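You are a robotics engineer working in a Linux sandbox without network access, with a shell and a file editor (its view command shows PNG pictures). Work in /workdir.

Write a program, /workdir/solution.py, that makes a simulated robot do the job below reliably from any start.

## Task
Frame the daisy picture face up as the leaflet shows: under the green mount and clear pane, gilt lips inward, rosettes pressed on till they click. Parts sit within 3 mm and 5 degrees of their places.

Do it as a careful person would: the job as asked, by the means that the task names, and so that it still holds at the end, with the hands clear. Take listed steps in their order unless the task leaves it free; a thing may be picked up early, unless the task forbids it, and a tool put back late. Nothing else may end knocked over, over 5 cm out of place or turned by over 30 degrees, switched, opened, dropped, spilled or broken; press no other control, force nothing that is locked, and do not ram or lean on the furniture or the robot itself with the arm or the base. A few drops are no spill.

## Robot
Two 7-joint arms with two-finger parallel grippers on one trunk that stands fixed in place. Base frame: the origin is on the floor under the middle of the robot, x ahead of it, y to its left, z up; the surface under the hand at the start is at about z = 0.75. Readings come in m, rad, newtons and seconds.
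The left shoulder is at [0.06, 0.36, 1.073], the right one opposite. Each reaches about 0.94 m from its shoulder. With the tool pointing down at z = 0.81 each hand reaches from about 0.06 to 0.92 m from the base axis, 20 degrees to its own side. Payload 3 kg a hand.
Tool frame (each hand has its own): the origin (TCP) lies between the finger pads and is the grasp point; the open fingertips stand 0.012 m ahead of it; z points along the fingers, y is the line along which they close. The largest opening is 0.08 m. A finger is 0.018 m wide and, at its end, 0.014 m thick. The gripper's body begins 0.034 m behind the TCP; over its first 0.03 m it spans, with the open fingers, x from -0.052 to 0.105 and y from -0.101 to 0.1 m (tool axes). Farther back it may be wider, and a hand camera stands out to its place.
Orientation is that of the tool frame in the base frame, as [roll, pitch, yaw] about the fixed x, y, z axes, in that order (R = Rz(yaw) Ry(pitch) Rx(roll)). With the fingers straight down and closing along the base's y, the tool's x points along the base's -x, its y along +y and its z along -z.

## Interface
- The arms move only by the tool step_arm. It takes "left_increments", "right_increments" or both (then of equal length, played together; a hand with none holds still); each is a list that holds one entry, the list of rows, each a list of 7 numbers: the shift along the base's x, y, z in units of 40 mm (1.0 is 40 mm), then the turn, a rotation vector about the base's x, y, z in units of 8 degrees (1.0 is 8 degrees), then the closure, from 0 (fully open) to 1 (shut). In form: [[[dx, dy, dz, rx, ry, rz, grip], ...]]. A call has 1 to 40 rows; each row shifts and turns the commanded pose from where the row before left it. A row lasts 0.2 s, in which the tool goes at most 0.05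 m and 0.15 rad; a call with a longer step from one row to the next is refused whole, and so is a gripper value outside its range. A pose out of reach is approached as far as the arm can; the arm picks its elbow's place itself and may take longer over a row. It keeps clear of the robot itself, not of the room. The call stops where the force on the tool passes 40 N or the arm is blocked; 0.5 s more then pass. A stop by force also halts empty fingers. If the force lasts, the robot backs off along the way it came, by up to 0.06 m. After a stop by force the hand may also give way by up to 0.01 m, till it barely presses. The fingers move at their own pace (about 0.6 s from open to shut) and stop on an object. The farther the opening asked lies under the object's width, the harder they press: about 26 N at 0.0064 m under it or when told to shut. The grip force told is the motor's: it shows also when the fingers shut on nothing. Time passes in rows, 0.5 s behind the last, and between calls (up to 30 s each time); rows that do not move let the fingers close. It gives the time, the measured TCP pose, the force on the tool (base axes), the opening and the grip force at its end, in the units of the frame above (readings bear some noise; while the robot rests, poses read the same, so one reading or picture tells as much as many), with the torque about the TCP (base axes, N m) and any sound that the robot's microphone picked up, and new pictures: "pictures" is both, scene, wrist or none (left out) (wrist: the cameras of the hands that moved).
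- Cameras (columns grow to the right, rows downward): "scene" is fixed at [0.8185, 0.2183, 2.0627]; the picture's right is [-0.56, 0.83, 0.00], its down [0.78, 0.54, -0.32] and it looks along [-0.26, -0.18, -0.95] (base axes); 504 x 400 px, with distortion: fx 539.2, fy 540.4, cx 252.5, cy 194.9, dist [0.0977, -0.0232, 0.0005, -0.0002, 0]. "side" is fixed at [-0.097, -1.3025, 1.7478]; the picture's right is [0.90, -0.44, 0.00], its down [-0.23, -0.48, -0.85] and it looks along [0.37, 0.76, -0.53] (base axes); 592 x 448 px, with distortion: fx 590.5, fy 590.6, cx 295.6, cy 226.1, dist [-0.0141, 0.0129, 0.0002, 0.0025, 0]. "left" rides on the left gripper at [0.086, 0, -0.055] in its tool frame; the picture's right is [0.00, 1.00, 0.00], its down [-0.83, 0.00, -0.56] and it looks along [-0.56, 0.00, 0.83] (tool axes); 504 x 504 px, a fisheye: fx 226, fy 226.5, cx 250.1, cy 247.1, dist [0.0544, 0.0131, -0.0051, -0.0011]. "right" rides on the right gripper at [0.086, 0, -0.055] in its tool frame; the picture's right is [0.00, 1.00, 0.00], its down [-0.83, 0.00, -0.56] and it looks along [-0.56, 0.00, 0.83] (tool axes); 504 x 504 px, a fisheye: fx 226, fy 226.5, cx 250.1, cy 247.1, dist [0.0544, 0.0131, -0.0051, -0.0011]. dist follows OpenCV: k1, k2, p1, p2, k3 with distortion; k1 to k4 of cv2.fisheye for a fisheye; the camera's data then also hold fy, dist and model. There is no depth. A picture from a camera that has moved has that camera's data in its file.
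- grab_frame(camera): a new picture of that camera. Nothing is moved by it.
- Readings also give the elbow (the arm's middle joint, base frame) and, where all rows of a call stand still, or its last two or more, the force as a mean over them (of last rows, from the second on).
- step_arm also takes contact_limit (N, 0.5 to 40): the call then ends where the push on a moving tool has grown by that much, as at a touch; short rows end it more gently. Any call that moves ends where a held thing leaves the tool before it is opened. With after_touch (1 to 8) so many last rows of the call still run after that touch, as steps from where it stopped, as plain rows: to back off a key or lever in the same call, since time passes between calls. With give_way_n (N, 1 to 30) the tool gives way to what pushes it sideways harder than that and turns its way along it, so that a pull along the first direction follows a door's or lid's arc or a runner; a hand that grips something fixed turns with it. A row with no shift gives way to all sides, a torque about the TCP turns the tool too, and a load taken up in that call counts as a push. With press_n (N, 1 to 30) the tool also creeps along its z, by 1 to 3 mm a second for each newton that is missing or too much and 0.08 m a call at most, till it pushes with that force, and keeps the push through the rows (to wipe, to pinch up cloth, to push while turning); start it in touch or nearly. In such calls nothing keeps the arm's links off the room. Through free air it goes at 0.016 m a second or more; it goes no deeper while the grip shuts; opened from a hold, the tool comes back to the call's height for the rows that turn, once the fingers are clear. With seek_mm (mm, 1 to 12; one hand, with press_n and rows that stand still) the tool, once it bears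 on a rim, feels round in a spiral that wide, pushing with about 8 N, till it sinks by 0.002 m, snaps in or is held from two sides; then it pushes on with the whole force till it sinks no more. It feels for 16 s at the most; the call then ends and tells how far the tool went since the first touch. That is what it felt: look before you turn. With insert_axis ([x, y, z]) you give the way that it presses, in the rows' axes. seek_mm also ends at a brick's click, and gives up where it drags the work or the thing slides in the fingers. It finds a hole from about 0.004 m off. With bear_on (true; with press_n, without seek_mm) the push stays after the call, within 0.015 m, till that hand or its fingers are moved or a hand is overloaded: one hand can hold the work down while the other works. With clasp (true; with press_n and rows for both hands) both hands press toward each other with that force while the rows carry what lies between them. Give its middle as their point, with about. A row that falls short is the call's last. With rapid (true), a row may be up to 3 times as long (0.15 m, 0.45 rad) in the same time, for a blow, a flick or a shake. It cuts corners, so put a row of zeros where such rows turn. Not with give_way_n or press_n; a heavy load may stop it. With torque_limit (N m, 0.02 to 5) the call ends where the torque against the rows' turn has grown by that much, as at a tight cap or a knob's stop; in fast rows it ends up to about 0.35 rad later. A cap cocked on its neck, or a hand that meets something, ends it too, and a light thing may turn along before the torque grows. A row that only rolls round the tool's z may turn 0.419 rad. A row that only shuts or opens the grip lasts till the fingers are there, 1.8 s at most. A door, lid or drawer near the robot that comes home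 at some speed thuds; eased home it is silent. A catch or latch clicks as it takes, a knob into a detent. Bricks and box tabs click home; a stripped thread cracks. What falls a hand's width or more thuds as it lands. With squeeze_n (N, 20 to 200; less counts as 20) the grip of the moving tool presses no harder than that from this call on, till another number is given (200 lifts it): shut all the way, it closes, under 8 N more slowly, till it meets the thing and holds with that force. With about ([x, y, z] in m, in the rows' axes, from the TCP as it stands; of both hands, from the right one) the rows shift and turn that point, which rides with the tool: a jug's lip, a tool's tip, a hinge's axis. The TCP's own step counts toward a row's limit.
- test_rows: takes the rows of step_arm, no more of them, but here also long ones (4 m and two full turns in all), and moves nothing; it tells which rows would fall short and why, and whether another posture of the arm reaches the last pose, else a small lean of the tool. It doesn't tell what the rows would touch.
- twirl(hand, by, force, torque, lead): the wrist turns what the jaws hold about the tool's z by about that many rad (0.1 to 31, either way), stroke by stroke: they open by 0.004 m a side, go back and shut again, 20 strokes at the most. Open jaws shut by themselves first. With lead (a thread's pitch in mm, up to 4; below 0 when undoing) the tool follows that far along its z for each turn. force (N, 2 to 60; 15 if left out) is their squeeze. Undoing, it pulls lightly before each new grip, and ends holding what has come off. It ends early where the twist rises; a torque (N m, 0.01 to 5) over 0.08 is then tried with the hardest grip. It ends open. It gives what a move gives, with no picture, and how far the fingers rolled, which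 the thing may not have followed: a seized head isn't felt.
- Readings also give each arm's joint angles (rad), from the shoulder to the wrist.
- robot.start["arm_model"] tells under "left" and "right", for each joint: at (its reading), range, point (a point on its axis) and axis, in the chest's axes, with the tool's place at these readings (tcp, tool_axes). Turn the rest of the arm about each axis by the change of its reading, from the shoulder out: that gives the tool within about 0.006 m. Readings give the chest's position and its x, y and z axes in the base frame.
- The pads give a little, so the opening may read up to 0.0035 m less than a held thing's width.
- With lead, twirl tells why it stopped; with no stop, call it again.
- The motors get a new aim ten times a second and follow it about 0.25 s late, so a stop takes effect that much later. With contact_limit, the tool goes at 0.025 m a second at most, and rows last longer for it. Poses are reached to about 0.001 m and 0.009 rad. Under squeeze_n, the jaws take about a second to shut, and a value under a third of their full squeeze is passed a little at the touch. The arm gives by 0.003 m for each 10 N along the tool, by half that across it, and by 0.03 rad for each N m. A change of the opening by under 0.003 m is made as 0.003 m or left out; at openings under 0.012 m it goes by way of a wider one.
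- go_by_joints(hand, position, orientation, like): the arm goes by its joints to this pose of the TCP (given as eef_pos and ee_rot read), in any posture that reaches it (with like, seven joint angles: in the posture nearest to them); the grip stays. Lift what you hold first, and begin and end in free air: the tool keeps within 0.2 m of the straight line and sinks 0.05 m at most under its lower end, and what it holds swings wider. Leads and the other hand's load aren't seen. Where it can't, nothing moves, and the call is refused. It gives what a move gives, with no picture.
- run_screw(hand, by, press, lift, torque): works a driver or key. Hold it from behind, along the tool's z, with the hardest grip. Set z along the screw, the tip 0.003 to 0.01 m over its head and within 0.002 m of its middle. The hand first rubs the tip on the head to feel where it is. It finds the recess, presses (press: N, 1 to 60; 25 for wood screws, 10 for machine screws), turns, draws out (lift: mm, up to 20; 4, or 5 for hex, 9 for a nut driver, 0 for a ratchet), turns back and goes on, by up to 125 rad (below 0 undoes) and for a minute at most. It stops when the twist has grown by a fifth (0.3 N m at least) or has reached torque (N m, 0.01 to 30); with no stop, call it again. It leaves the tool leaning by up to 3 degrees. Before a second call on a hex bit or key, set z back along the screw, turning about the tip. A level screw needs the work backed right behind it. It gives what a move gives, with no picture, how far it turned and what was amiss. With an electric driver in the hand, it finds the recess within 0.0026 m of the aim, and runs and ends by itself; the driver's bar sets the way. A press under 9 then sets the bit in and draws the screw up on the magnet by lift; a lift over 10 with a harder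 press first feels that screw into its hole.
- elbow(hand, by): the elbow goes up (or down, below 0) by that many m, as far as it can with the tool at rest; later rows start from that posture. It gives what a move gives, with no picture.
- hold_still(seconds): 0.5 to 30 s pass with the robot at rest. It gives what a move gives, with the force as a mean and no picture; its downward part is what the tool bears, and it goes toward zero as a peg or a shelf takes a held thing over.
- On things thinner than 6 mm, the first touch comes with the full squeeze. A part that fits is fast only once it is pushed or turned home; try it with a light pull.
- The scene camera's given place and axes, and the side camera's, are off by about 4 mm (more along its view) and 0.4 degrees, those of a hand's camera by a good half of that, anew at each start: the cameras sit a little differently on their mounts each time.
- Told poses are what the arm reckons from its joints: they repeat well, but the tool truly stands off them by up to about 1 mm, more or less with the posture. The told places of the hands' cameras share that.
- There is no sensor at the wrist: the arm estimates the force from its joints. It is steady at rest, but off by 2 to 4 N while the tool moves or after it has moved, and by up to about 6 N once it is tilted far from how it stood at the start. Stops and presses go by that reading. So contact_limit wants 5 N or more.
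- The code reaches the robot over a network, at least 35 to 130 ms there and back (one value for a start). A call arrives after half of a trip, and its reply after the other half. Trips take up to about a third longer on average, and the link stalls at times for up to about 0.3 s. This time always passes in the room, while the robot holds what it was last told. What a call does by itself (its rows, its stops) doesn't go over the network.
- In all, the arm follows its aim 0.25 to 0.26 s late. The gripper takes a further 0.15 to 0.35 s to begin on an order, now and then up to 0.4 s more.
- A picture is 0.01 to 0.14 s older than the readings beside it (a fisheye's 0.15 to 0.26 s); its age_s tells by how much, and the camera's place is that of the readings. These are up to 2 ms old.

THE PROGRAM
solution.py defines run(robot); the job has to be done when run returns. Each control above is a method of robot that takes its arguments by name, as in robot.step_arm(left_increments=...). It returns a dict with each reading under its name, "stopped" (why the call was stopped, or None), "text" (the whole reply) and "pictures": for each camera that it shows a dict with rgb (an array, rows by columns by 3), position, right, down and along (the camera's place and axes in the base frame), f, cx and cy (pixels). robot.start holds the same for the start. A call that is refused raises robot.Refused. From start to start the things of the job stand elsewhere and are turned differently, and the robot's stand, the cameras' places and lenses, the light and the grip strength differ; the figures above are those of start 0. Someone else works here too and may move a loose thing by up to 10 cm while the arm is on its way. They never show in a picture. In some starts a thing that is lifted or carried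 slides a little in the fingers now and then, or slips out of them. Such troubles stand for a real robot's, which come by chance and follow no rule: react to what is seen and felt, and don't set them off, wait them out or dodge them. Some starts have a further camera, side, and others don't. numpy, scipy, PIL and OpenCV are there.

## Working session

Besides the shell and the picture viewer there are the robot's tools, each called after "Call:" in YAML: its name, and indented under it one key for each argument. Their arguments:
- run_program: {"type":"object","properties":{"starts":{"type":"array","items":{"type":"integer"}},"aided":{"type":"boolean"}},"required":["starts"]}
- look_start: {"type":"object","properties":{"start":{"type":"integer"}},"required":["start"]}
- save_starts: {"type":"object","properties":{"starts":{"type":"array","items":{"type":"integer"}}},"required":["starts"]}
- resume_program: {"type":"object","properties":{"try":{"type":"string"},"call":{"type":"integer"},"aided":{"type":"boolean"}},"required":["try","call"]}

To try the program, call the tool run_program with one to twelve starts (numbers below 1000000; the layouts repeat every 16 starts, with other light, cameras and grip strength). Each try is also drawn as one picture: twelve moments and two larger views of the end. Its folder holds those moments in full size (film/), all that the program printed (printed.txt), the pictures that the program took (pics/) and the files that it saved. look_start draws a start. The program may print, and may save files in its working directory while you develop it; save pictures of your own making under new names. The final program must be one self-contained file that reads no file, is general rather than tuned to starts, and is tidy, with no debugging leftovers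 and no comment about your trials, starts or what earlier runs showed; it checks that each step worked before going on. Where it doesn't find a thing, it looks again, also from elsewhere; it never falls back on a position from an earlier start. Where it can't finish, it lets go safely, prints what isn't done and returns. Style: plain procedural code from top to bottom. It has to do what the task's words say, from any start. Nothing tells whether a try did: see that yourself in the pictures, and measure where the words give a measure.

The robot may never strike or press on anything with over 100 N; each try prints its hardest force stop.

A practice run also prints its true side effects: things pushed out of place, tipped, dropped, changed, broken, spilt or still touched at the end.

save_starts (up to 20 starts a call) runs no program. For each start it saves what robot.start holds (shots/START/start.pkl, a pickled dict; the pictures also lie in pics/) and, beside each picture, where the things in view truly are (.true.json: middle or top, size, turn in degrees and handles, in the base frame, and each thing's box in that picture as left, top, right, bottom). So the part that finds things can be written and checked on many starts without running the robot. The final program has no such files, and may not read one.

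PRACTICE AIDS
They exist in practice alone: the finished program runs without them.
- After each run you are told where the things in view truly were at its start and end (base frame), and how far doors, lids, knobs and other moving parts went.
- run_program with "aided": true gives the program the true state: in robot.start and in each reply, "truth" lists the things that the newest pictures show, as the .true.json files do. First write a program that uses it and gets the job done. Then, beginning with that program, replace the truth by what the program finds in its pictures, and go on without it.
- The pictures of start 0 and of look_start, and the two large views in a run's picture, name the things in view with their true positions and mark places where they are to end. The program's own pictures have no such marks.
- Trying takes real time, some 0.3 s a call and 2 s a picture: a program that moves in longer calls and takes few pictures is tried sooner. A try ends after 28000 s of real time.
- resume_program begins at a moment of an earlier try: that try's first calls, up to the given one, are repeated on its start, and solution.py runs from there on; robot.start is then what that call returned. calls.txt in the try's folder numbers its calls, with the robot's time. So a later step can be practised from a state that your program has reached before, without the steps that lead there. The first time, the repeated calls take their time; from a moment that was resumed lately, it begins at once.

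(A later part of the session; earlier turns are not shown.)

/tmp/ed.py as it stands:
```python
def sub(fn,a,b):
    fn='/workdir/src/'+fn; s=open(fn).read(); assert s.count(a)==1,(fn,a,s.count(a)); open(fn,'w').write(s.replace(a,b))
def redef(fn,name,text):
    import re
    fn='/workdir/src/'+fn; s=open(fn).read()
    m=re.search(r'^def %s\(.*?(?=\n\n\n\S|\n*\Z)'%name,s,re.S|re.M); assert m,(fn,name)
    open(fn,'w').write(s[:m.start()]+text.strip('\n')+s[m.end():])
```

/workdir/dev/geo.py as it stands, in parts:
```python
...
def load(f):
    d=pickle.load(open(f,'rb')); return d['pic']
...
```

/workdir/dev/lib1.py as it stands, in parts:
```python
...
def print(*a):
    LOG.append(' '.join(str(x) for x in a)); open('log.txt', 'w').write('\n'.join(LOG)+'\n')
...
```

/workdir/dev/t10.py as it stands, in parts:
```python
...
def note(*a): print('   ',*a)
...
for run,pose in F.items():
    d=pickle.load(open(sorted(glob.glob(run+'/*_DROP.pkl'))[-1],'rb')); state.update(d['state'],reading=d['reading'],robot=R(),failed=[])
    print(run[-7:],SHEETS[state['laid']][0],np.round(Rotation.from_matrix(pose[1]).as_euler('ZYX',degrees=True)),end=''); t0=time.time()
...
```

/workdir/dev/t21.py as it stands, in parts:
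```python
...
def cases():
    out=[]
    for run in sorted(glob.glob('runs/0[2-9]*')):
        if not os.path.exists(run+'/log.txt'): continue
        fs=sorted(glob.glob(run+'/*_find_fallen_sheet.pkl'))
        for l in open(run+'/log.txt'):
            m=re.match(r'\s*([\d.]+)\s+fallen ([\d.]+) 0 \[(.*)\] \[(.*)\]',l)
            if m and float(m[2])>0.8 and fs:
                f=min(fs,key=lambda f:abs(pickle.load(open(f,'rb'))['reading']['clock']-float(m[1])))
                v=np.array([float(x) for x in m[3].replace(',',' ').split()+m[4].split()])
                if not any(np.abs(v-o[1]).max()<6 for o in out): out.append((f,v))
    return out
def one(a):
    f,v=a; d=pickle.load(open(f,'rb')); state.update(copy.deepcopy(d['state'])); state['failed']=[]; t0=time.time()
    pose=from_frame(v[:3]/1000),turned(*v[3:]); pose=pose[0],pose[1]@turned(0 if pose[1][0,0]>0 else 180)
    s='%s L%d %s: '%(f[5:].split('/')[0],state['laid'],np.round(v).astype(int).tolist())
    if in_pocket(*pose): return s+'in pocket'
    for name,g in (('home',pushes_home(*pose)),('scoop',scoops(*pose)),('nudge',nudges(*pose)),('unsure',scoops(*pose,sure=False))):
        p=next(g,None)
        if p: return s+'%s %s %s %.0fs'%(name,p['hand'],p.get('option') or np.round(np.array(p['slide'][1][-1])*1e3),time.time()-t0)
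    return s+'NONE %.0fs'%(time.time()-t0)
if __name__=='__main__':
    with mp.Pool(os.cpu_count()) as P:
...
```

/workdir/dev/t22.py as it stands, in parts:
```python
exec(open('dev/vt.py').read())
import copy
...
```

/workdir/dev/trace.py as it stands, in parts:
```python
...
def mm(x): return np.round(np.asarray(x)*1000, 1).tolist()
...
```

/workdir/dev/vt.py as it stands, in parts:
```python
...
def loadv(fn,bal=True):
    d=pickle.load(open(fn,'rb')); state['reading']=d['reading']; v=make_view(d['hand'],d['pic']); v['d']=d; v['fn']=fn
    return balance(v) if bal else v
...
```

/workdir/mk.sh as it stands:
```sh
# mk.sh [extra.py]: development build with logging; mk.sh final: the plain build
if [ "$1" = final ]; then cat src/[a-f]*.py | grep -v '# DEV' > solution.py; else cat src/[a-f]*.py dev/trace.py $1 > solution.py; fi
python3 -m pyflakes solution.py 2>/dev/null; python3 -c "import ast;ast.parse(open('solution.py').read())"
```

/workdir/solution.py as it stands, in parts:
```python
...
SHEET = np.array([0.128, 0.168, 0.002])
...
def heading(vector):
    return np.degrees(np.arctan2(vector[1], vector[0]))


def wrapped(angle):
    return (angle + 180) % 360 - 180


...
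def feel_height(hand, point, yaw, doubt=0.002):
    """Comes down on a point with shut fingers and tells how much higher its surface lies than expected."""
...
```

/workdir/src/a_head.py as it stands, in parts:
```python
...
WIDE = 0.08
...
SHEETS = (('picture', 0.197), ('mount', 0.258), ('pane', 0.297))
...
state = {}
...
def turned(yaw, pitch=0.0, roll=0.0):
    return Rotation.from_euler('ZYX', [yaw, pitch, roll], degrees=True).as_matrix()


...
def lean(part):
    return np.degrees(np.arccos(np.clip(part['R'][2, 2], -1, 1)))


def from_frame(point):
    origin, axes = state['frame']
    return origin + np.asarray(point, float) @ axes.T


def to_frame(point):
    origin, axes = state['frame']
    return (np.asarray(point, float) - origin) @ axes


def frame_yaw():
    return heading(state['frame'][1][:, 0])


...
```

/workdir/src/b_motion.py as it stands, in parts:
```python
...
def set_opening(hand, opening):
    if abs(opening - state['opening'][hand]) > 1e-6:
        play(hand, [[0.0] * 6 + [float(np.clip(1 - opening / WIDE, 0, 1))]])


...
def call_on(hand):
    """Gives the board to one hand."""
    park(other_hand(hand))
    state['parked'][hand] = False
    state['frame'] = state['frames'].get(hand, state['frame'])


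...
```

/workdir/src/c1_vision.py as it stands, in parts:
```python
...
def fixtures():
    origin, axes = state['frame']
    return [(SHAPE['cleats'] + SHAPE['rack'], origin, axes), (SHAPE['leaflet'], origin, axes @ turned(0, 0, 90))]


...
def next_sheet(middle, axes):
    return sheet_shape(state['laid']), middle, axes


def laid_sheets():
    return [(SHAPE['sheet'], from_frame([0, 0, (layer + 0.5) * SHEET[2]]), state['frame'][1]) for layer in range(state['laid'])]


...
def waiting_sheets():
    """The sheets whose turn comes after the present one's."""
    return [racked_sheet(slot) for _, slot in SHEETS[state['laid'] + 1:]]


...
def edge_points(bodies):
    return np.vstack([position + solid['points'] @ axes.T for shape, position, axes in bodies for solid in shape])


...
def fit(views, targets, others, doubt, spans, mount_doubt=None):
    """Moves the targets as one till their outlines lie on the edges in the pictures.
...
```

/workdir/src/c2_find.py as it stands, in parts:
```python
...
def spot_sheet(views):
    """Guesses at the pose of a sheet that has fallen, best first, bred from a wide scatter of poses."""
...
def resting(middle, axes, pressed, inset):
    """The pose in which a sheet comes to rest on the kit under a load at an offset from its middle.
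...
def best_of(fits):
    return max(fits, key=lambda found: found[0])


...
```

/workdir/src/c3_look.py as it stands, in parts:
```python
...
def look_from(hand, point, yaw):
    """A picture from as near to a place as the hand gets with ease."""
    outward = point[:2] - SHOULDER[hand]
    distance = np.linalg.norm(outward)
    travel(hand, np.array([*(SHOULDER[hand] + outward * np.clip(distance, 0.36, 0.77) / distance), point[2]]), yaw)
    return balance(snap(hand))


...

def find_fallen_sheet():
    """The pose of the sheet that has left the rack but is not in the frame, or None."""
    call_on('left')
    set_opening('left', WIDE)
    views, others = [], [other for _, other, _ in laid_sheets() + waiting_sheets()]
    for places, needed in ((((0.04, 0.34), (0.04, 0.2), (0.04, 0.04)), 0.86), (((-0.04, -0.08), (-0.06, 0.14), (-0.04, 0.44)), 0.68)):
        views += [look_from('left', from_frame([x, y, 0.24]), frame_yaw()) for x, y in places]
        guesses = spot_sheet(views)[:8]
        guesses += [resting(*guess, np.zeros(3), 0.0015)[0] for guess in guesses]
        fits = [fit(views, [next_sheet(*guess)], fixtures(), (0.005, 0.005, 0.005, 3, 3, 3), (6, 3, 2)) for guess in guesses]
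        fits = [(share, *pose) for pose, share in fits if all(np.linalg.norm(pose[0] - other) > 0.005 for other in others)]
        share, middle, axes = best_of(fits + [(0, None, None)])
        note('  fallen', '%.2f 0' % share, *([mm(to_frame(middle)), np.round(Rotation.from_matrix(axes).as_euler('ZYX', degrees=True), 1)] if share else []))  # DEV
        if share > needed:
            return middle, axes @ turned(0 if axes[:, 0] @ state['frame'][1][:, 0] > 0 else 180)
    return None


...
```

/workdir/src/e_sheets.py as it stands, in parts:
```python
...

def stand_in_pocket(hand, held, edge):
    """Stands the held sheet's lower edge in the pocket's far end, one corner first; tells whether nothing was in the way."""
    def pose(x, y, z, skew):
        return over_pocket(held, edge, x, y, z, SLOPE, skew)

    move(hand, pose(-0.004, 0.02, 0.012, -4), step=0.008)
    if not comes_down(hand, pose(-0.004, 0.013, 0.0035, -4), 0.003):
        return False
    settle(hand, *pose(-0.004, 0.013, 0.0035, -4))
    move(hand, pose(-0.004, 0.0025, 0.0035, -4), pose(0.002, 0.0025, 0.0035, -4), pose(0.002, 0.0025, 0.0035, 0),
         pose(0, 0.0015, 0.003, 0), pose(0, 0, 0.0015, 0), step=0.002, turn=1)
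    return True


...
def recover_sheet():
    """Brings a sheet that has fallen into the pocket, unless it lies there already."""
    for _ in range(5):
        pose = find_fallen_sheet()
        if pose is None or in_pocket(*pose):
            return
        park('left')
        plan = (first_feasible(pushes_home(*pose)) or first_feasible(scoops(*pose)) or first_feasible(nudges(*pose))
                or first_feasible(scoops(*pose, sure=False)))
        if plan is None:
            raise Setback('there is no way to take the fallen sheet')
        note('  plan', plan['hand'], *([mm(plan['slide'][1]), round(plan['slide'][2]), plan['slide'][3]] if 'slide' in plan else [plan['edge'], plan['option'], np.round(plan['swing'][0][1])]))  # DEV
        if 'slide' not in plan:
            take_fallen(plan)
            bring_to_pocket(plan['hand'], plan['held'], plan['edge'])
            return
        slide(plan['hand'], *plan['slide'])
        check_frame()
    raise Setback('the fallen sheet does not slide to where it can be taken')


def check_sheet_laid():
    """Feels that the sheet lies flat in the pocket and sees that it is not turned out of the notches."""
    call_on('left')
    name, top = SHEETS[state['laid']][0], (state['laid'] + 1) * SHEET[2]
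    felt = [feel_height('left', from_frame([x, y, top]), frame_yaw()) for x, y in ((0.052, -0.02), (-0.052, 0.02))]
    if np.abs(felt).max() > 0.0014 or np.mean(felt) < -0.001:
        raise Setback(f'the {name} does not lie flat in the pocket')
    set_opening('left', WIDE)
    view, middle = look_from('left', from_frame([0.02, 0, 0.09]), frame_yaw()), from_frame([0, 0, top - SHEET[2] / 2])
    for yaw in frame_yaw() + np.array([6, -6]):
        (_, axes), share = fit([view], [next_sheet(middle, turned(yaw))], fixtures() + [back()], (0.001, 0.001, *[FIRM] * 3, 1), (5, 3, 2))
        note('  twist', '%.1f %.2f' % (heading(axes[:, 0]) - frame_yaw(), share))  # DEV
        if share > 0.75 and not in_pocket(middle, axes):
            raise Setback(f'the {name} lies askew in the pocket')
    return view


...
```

View /tmp/a.png

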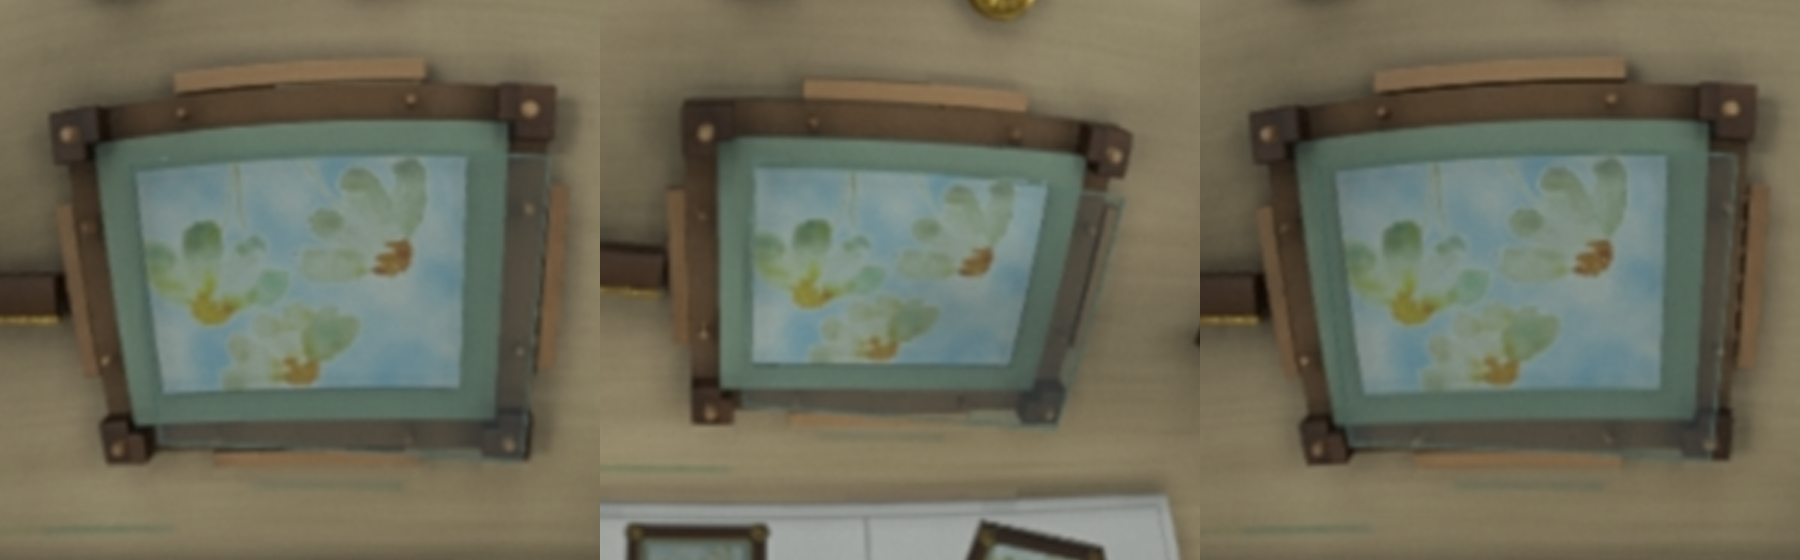

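```bash
cd /workdir && cat > /tmp/e.py <<'EOF'
exec(open('/tmp/ed.py').read())
redef('c3_look.py','find_fallen_sheet','''
def fit_fallen_sheet(views, guess):
    """Fits of a sheet near a guess, as it is and as it would rest; a pose in which it could not rest is rated down."""
    fits = []
    for start, doubt in ((guess, (0.005, 0.005, 0.005, 3, 3, 3)), (resting(*guess, np.zeros(3), 0.0015)[0], (0.005, 0.005, 0.001, 0.5, 0.5, 3))):
        pose, share = fit(views, [next_sheet(*start)], fixtures(), doubt, (6, 3, 2))
        rests = [resting(*pose, np.zeros(3), inset)[0] for inset in (0.003, 0)]
        off = min(np.abs(edge_points([next_sheet(*rest)]) - edge_points([next_sheet(*pose)]))[:, 2].max() for rest in rests)
        if all(np.linalg.norm(pose[0] - other) > 0.005 for _, other, _ in laid_sheets() + waiting_sheets()):
            fits.append((share - np.clip(25 * (off - 0.002), 0, 0.2), *pose))
    return fits


def find_fallen_sheet():
    """The pose of the sheet that has left the rack but is not in the frame, or None."""
    call_on('left')
    set_opening('left', WIDE)
    views, guesses = [], []
    for places, needed in ((((0.04, 0.34), (0.04, 0.2), (0.04, 0.04)), 0.86), (((-0.04, -0.08), (-0.06, 0.14), (-0.04, 0.44)), 0.62)):
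        views += [look_from('left', from_frame([x, y, 0.24]), frame_yaw()) for x, y in places]
        guesses += spot_sheet(views)[:8]
        share, middle, axes = best_of([found for guess in guesses for found in fit_fallen_sheet(views, guess)] + [(0, None, None)])
        note('  fallen', '%.2f 0' % share, *([mm(to_frame(middle)), np.round(Rotation.from_matrix(axes).as_euler('ZYX', degrees=True), 1)] if share else []))  # DEV
        if share > needed:
            return middle, axes @ turned(0 if axes[:, 0] @ state['frame'][1][:, 0] > 0 else 180)
    return None
''')
EOF
python3 /tmp/e.py; cat > dev/t20.py <<'EOF'
# the fallen-sheet finder on all recorded sets of pictures
exec(open('dev/vt.py').read())
import multiprocessing as mp,copy,os
def sets():
    out=[]
    for run in sorted(sum((glob.glob('runs/%s_*'%a) for a in sys.argv[1:]),[])):
        fs=sorted(glob.glob(run+'/*_find_fallen_sheet.pkl')+glob.glob(run+'/*_DROP.pkl')); groups=[]; last=None
        for f in fs:
            n=int(f.split('/')[-1][:3])
            if last is None or n!=last+1: groups.append([])
            groups[-1].append(f); last=n
        seen=[]
        for g in groups:
            ds=[pickle.load(open(f,'rb')) for f in g[:3]]; name=SHEETS[ds[0]['state']['laid']][0]
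            t=[t for d in ds for t in d['truth'] or [] if name in t['name']]
            if t and any(np.abs(np.subtract(t[0]['centre'],s)).max()<0.002 for s in seen): continue
            if t: seen.append(t[0]['centre'])
            out.append((g[:6],t[0] if t else None))
    return out
def one(a):
    g,t=a; d=pickle.load(open(g[-1],'rb')); state.update(copy.deepcopy(d['state'])); allv=[loadv(f) for f in g]; t0=time.time()
    name=SHEETS[state['laid']][0]; G=[]
    s='%s %s %s '%(g[0][5:].split('/')[0],g[0].split('/')[-1][:3],name)
    if t and np.linalg.norm(to_frame(t['centre'])[:2])<0.003 and t['tilt']<1: s+='INPOCKET '
    for n in (3,6):
        if len(allv)<n: break
        vs=allv[:n]; G+=spot_sheet(vs)[:8]; R=[f for q in G for f in fit_fallen_sheet(vs,q)]
        if not R: s+=' | none'; continue
        sh,m,ax=best_of(R)
        s+=' | %.2f %s %s'%(sh,np.round(to_frame(m)*1e3),np.round(Rotation.from_matrix(ax).as_euler('ZYX',degrees=True)))+(' ERR %.0f %.0f'%(np.linalg.norm(m-t['centre'])*1e3,lean({'R':ax})-min(t['tilt'],180-t['tilt'])) if t else '')
    return s
if __name__=='__main__':
    with mp.Pool(os.cpu_count()) as P:
        for s in P.imap(one,sets()): print(s,flush=True)
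EOF
time OMP_NUM_THREADS=1 python3 dev/t20.py 015 018 019 020 021 036 040 041 042
```

```text
015_start14 012 mount  | 0.69 [ -9. 275. 104.] [ 0.  0. 65.] ERR 0 0
015_start15 012 mount  | 0.86 [ 12. 194.  20.] [ 0. 10. 10.] ERR 2 -0
015_start16 012 mount  | 0.70 [-12. 252.  89.] [-0. -0. 52.] ERR 1 -0
015_start17 015 pane  | 0.93 [ -6. 191.  29.] [-0. -0. -1.] ERR 2 1
015_start19 015 pane  | 0.90 [-10. 386.   8.] [ -0.  -0. -17.] ERR 2 0
015_start20 009 picture  | 0.69 [-11. 227. 104.] [-0. -0. 64.] ERR 1 0
015_start21 015 pane  | 0.94 [-23. 347.  15.] [ 11.   4. -20.] ERR 2 0
015_start23 009 picture  | 0.72 [  8. 186.  40.] [-9. -0. 32.] ERR 2 0
015_start24 015 pane  | 0.82 [ -2. 399. -11.] [ 0.  0. -5.] ERR 1 -0
015_start27 009 picture  | 0.98 [-10. 133.  24.] [-6.  7. 10.] ERR 1 0
015_start28 009 picture  | 0.70 [-10. 181.  38.] [-0. -0. 31.] ERR 1 -0
018_start15 024 pane  | 0.70 [ -8. 183.  26.] [-1.  0. 16.] ERR 1 -1
018_start15 033 pane  | 0.89 [ -8. 179.  25.] [-2.  0. 16.] ERR 1 -0
018_start16 018 pane  | 0.88 [  7. 386.   6.] [ -5.   0. -17.] ERR 1 -0
018_start16 024 pane  | 0.91 [  7. 388.   6.] [ -5.   0. -17.] ERR 1 1
018_start16 030 pane  | 0.88 [ 15. 393.   6.] [ -9.  -0. -16.] ERR 1 0
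018_start16 036 pane  | 0.90 [ 20. 401. -10.] [-4. -0. -4.] ERR 1 -1
018_start19 015 mount  | 0.86 [  5. 193.  21.] [ 2.  9. 11.] ERR 1 0
018_start19 021 mount  | 0.88 [  9. 196.  20.] [ 5.  9. 11.] ERR 1 0
018_start19 027 mount  | 0.87 [ 12. 197.  20.] [ 7.  9. 11.] ERR 1 0
018_start19 033 mount  | 0.87 [ 12. 202.  21.] [13.  8. 12.] ERR 1 0
018_start19 039 mount  | 0.85 [ 13. 203.  21.] [14.  8. 12.] ERR 1 0
018_start19 045 mount  | 0.77 [ 33. 206.  16.] [14.  2. 13.] ERR 2 -0 | 0.42 [ 33. 206.  16.] [15.  2. 13.] ERR 3 -0
018_start19 060 mount  | 0.62 [ 14. 186.  14.] [-3.  0. 13.] ERR 0 -0
018_start19 066 mount  | 0.67 [ 19. 188.  14.] [-1. -0. 13.] ERR 0 -0 | 0.38 [ 14. 187.  14.] [-3. -0. 13.] ERR 5 0
018_start19 081 mount  | 0.67 [ 14. 168.  15.] [-1.  1. 12.] ERR 2 -1
018_start19 087 mount  | 0.70 [ 17. 168.  15.] [ 1.  1. 12.] ERR 2 -1
018_start19 093 mount  | 0.68 [ 19. 170.  15.] [ 3.  1. 13.] ERR 2 -0
018_start20 015 mount  | 0.65 [-12. 259.  99.] [ 0.  0. 56.] ERR 1 0
018_start23 012 picture  | 0.70 [-10. 228. 104.] [ 0. -0. 65.] ERR 1 -0
018_start27 012 picture  | 0.96 [ 12. 119.  22.] [-6. -4. 11.] ERR 1 0
018_start27 018 picture  | 0.97 [ 27. 117.  21.] [-6. -6.  8.] ERR 2 0
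018_start27 024 picture  | 0.96 [ 34. 117.  21.] [-4. -7.  8.] ERR 1 0
018_start27 030 picture  | 0.97 [ 40. 115.  22.] [-6. -7.  8.] ERR 1 -0 | 0.67 [ 19. 119.  20.] [-9. -5.  8.] ERR 21 -1
018_start27 060 picture  | 0.96 [ 30. 114.  20.] [-16.  -5.   9.] ERR 1 0
018_start27 066 picture  | 0.95 [ 43. 106.  21.] [-19.  -4.   9.] ERR 1 0 | 0.77 [ 43. 106.  21.] [-19.  -5.   9.] ERR 1 0
018_start27 081 picture  | 0.76 [16. 99. 15.] [-18.  -9.  -6.] ERR 2 -0
018_start28 012 picture  | 0.69 [ -9. 181.  38.] [ 0.  0. 31.] ERR 1 -0
018_start28 024 picture  | 0.69 [ -7. 181.  38.] [-0.  0. 31.] ERR 1 -0
018_start28 042 picture  | 0.70 [ -5. 181.  38.] [-0.  0. 31.] ERR 1 -0 | 0.41 [-26. 182.  38.] [ 1.  1. 31.] ERR 21 0
018_start28 051 picture  | 0.73 [-26. 182.  38.] [ 1.  1. 31.] ERR 1 0
018_start28 057 picture  | 0.73 [-24. 182.  38.] [ 0.  1. 31.] ERR 1 0
018_start28 084 picture  | 0.76 [-44. 181.  38.] [ 0.  1. 31.] ERR 1 0
019_start15 012 picture  | 0.74 [  5. 185.  39.] [-6. -0. 31.] ERR 1 0
019_start15 018 picture  | 0.78 [-10. 142.  24.] [-21.  11.   8.] ERR 1 0
019_start16 018 pane  | 0.93 [  8. 391.   6.] [ -6.  -0. -16.] ERR 2 0
019_start19 015 mount  | 0.68 [-10. 259.  98.] [ 0.  0. 57.] ERR 1 -0
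019_start20 018 pane  | 0.60 [-33. 187.  29.] [ 1. -0. 17.] ERR 2 -0
019_start20 025 pane INPOCKET  | 0.81 [-1.  0.  9.] [-0. -0. -2.] ERR 5 2 | none
019_start27 015 mount  | 0.86 [-30. 194.  20.] [  4. -11.  10.] ERR 2 0
019_start27 021 mount  | 0.81 [-99. 174.  14.] [  4. -16.   0.] ERR 1 -1
019_start27 028 mount  | 0.83 [-17.  47.  13.] [68. -5.  3.] ERR 2 -0
019_start28 012 picture  | 0.97 [ 15. 114.  18.] [-13.  -5.   8.] ERR 1 0 | 0.60 [ 15. 114.  18.] [-13.  -5.   8.] ERR 1 0
020_start0 012 picture  | 1.00 [-1. 65. 13.] [ 0. -0.  8.]
020_start0 018 picture  | 1.00 [16. 72. 14.] [ 5. -8.  3.] | 0.53 [16. 72. 14.] [ 5. -8.  3.]
020_start0 027 picture  | 0.91 [60.  6. 14.] [-5. -4.  5.]
020_start1 019 pane  | 0.95 [-1. 19. 10.] [ 0. -0.  5.]
020_start1 025 pane  | 0.95 [ 0. 18. 10.] [ 0. -0.  5.]
020_start1 031 pane  | 0.93 [-0. 18. 10.] [ 0. -0.  5.]
020_start12 015 mount  | 0.67 [-10. 259.  98.] [-0. -0. 56.]
020_start13 012 picture  | 0.72 [  5. 186.  39.] [-8. -0. 32.] | 0.39 [ -7. 191.  40.] [-11.  -0.  32.]
020_start13 027 picture  | 0.68 [-10. 194.  41.] [-15.  -0.  33.] | 0.69 [-10. 194.  41.] [-15.  -0.  33.]
020_start13 042 picture  | 0.68 [-29. 182.  41.] [-14.  -0.  33.]
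020_start14 018 pane  | 0.80 [13. 15. 12.] [ 0. -1.  6.]
020_start14 024 pane  | 0.75 [27. 17. 16.] [ 6. -2.  5.]
020_start15 015 mount  | 0.91 [21. 53. 11.] [-7. -3.  3.] | 0.60 [41. 67.  3.] [-9.  0. -0.]
020_start15 024 mount  | 0.91 [41. 67.  2.] [-9.  1. -1.]
020_start15 030 mount  | 0.91 [41. 67.  2.] [-9.  0. -0.]
020_start2 012 picture  | 1.00 [ 7. 25. 12.] [-4. -7.  2.] | 0.62 [ 7. 25. 13.] [-4. -7.  2.]
020_start2 024 picture  | 0.89 [22.  4. 12.] [ 0. -3.  5.]
020_start2 030 picture  | 0.88 [22.  5. 12.] [ 0. -3.  5.]
020_start3 015 mount  | 0.70 [ -6. 171.  99.] [  1.  -0. -69.]
021_start109 024 mount  | 0.60 [ 1.  3. 10.] [-0. -1.  5.]
021_start109 029 mount  | 0.84 [-10.   6.  10.] [-6.  6.  0.]
021_start109 034 mount  | 0.85 [-15.   8.  10.] [-9.  6.  0.]
021_start109 042 mount  | 0.72 [ 0. -1.  6.] [ 1. -1. -1.] | 0.65 [-0. -1.  6.] [ 1. -1. -2.]
021_start118 017 mount  | 0.87 [-35. 203.  21.] [  4. -12.   9.]
021_start118 025 mount  | 0.86 [-36. 203.  20.] [  4. -12.   9.]
021_start118 030 mount  | 0.68 [-47. 199.  18.] [-2. -9. 11.]
021_start118 039 mount  | 0.78 [-4. -1.  9.] [-3.  5.  1.]
021_start118 044 mount  | 0.93 [-24.  -2.   9.] [-1.  7.  1.]
021_start118 052 mount  | 0.85 [-3. -2. 10.] [-2.  4.  0.]
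021_start118 057 mount  | 0.94 [-25.  -3.  10.] [-1.  7.  1.]
021_start118 070 pane  | 0.80 [-0.  1.  9.] [-0. -0. -2.] | none
036_start109 003 mount  | 0.57 [ 1.  3. 11.] [-0.  1.  4.] | 0.69 [ 0.  4. 10.] [-1. -1.  5.]
036_start109 011 mount  | 0.75 [ 2.  1. 10.] [-1. -1.  5.] | 0.74 [ 2.  2. 10.] [-2. -1.  5.]
040_start15 003 mount  | 0.90 [21. 54. 11.] [-7. -3.  3.] ERR 2 1
040_start15 008 mount  | 0.70 [28. 96. 12.] [-8. -5. -7.] ERR 2 -0
041_start118 003 mount  | 0.87 [-36. 203.  20.] [  4. -12.   9.] ERR 2 1
041_start118 008 mount  | 0.88 [-41. 200.  19.] [ -1. -10.  10.] ERR 2 1
041_start118 016 mount  | 0.87 [-39. 196.  19.] [-5. -9. 11.] ERR 0 1
041_start118 021 mount  | 0.76 [-47. 201.  15.] [-5. -5. 12.] ERR 2 0
041_start118 029 mount  | 0.66 [-35. 195.  23.] [-0. 26.  0.] ERR 0 0 | 0.63 [-35. 194.  23.] [-0. 26.  0.] ERR 0 -0
042_start14 003 pane  | 0.80 [13. 14. 12.] [ 0. -1.  7.] ERR 3 2 | 0.73 [13. 14. 11.] [ 0. -2.  7.] ERR 3 2
042_start14 014 pane  | 0.69 [14.  5. 12.] [-0. -1.  4.] ERR 3 -1 | 0.67 [14.  5.  9.] [-0. -1.  3.] ERR 5 -1
real	8m3.743s
user	15m11.887s
sys	0m29.579s
```

```bash
cd /workdir && cat > /tmp/e.py <<'EOF'
exec(open('/tmp/ed.py').read())
redef('c3_look.py','fit_fallen_sheet','''
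def fit_fallen_sheet(views, guess):
    """Fits of a sheet near a guess, as it is and as it would rest; over the frame, a pose that cannot rest is rated down."""
    fits = []
    for start, doubt in ((guess, (0.005, 0.005, 0.005, 3, 3, 3)), (resting(*guess, np.zeros(3), 0.0015)[0], (0.005, 0.005, 0.001, 0.5, 0.5, 3))):
        pose, share = fit(views, [next_sheet(*start)], fixtures(), doubt, (6, 3, 2))
        if np.linalg.norm(to_frame(pose[0])) < 0.06:
            rests = [resting(*pose, np.zeros(3), inset)[0] for inset in (0.003, 0)]
            off = min(np.abs(edge_points([next_sheet(*rest)]) - edge_points([next_sheet(*pose)]))[:, 2].max() for rest in rests)
            share -= np.clip(25 * (off - 0.002), 0, 0.2)
        if all(np.linalg.norm(pose[0] - other) > 0.005 for _, other, _ in laid_sheets() + waiting_sheets()):
            fits.append((share, *pose))
    return fits
''')
redef('e_sheets.py','in_pocket','''
def in_pocket(middle, axes, slack=0.003):
    square = abs(wrapped(heading(axes[:, 0]) - frame_yaw())) < 2.5
    return square and np.linalg.norm(to_frame(middle) - [0, 0, (state['laid'] + 0.5) * SHEET[2]]) < slack


def lies_flat():
    """Feels on both sides whether the sheet is down in the pocket."""
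    top = (state['laid'] + 1) * SHEET[2]
    felt = [feel_height('left', from_frame([x, y, top]), frame_yaw()) for x, y in ((0.052, -0.02), (-0.052, 0.02))]
    return np.abs(felt).max() < 0.0014 and np.mean(felt) > -0.001
''')
sub('e_sheets.py','''        if pose is None or in_pocket(*pose):
''','''        if pose is None or (in_pocket(*pose, 0.007) and lies_flat()):
''')
sub('e_sheets.py','''    felt = [feel_height('left', from_frame([x, y, top]), frame_yaw()) for x, y in ((0.052, -0.02), (-0.052, 0.02))]
    if np.abs(felt).max() > 0.0014 or np.mean(felt) < -0.001:
        raise''','''    if not lies_flat():
        raise''')
EOF
python3 /tmp/e.py; sh mk.sh; grep -n "glob\|/workdir" solution.py | head
```

```text
1386:    if 'tell' in globals(): tell('swung', hand)  # DEV
1719:    inner = globals()[name]
1728:    globals()[name] = wrapper
1748:wrap('follow_frame', before=lambda *a: globals().update(F0=state['frame']), after=lambda r, *a: note('  follow', mm(state['frame'][0]-F0[0]), '%.2f' % frame_yaw(), len(state['debug'][1])))
```

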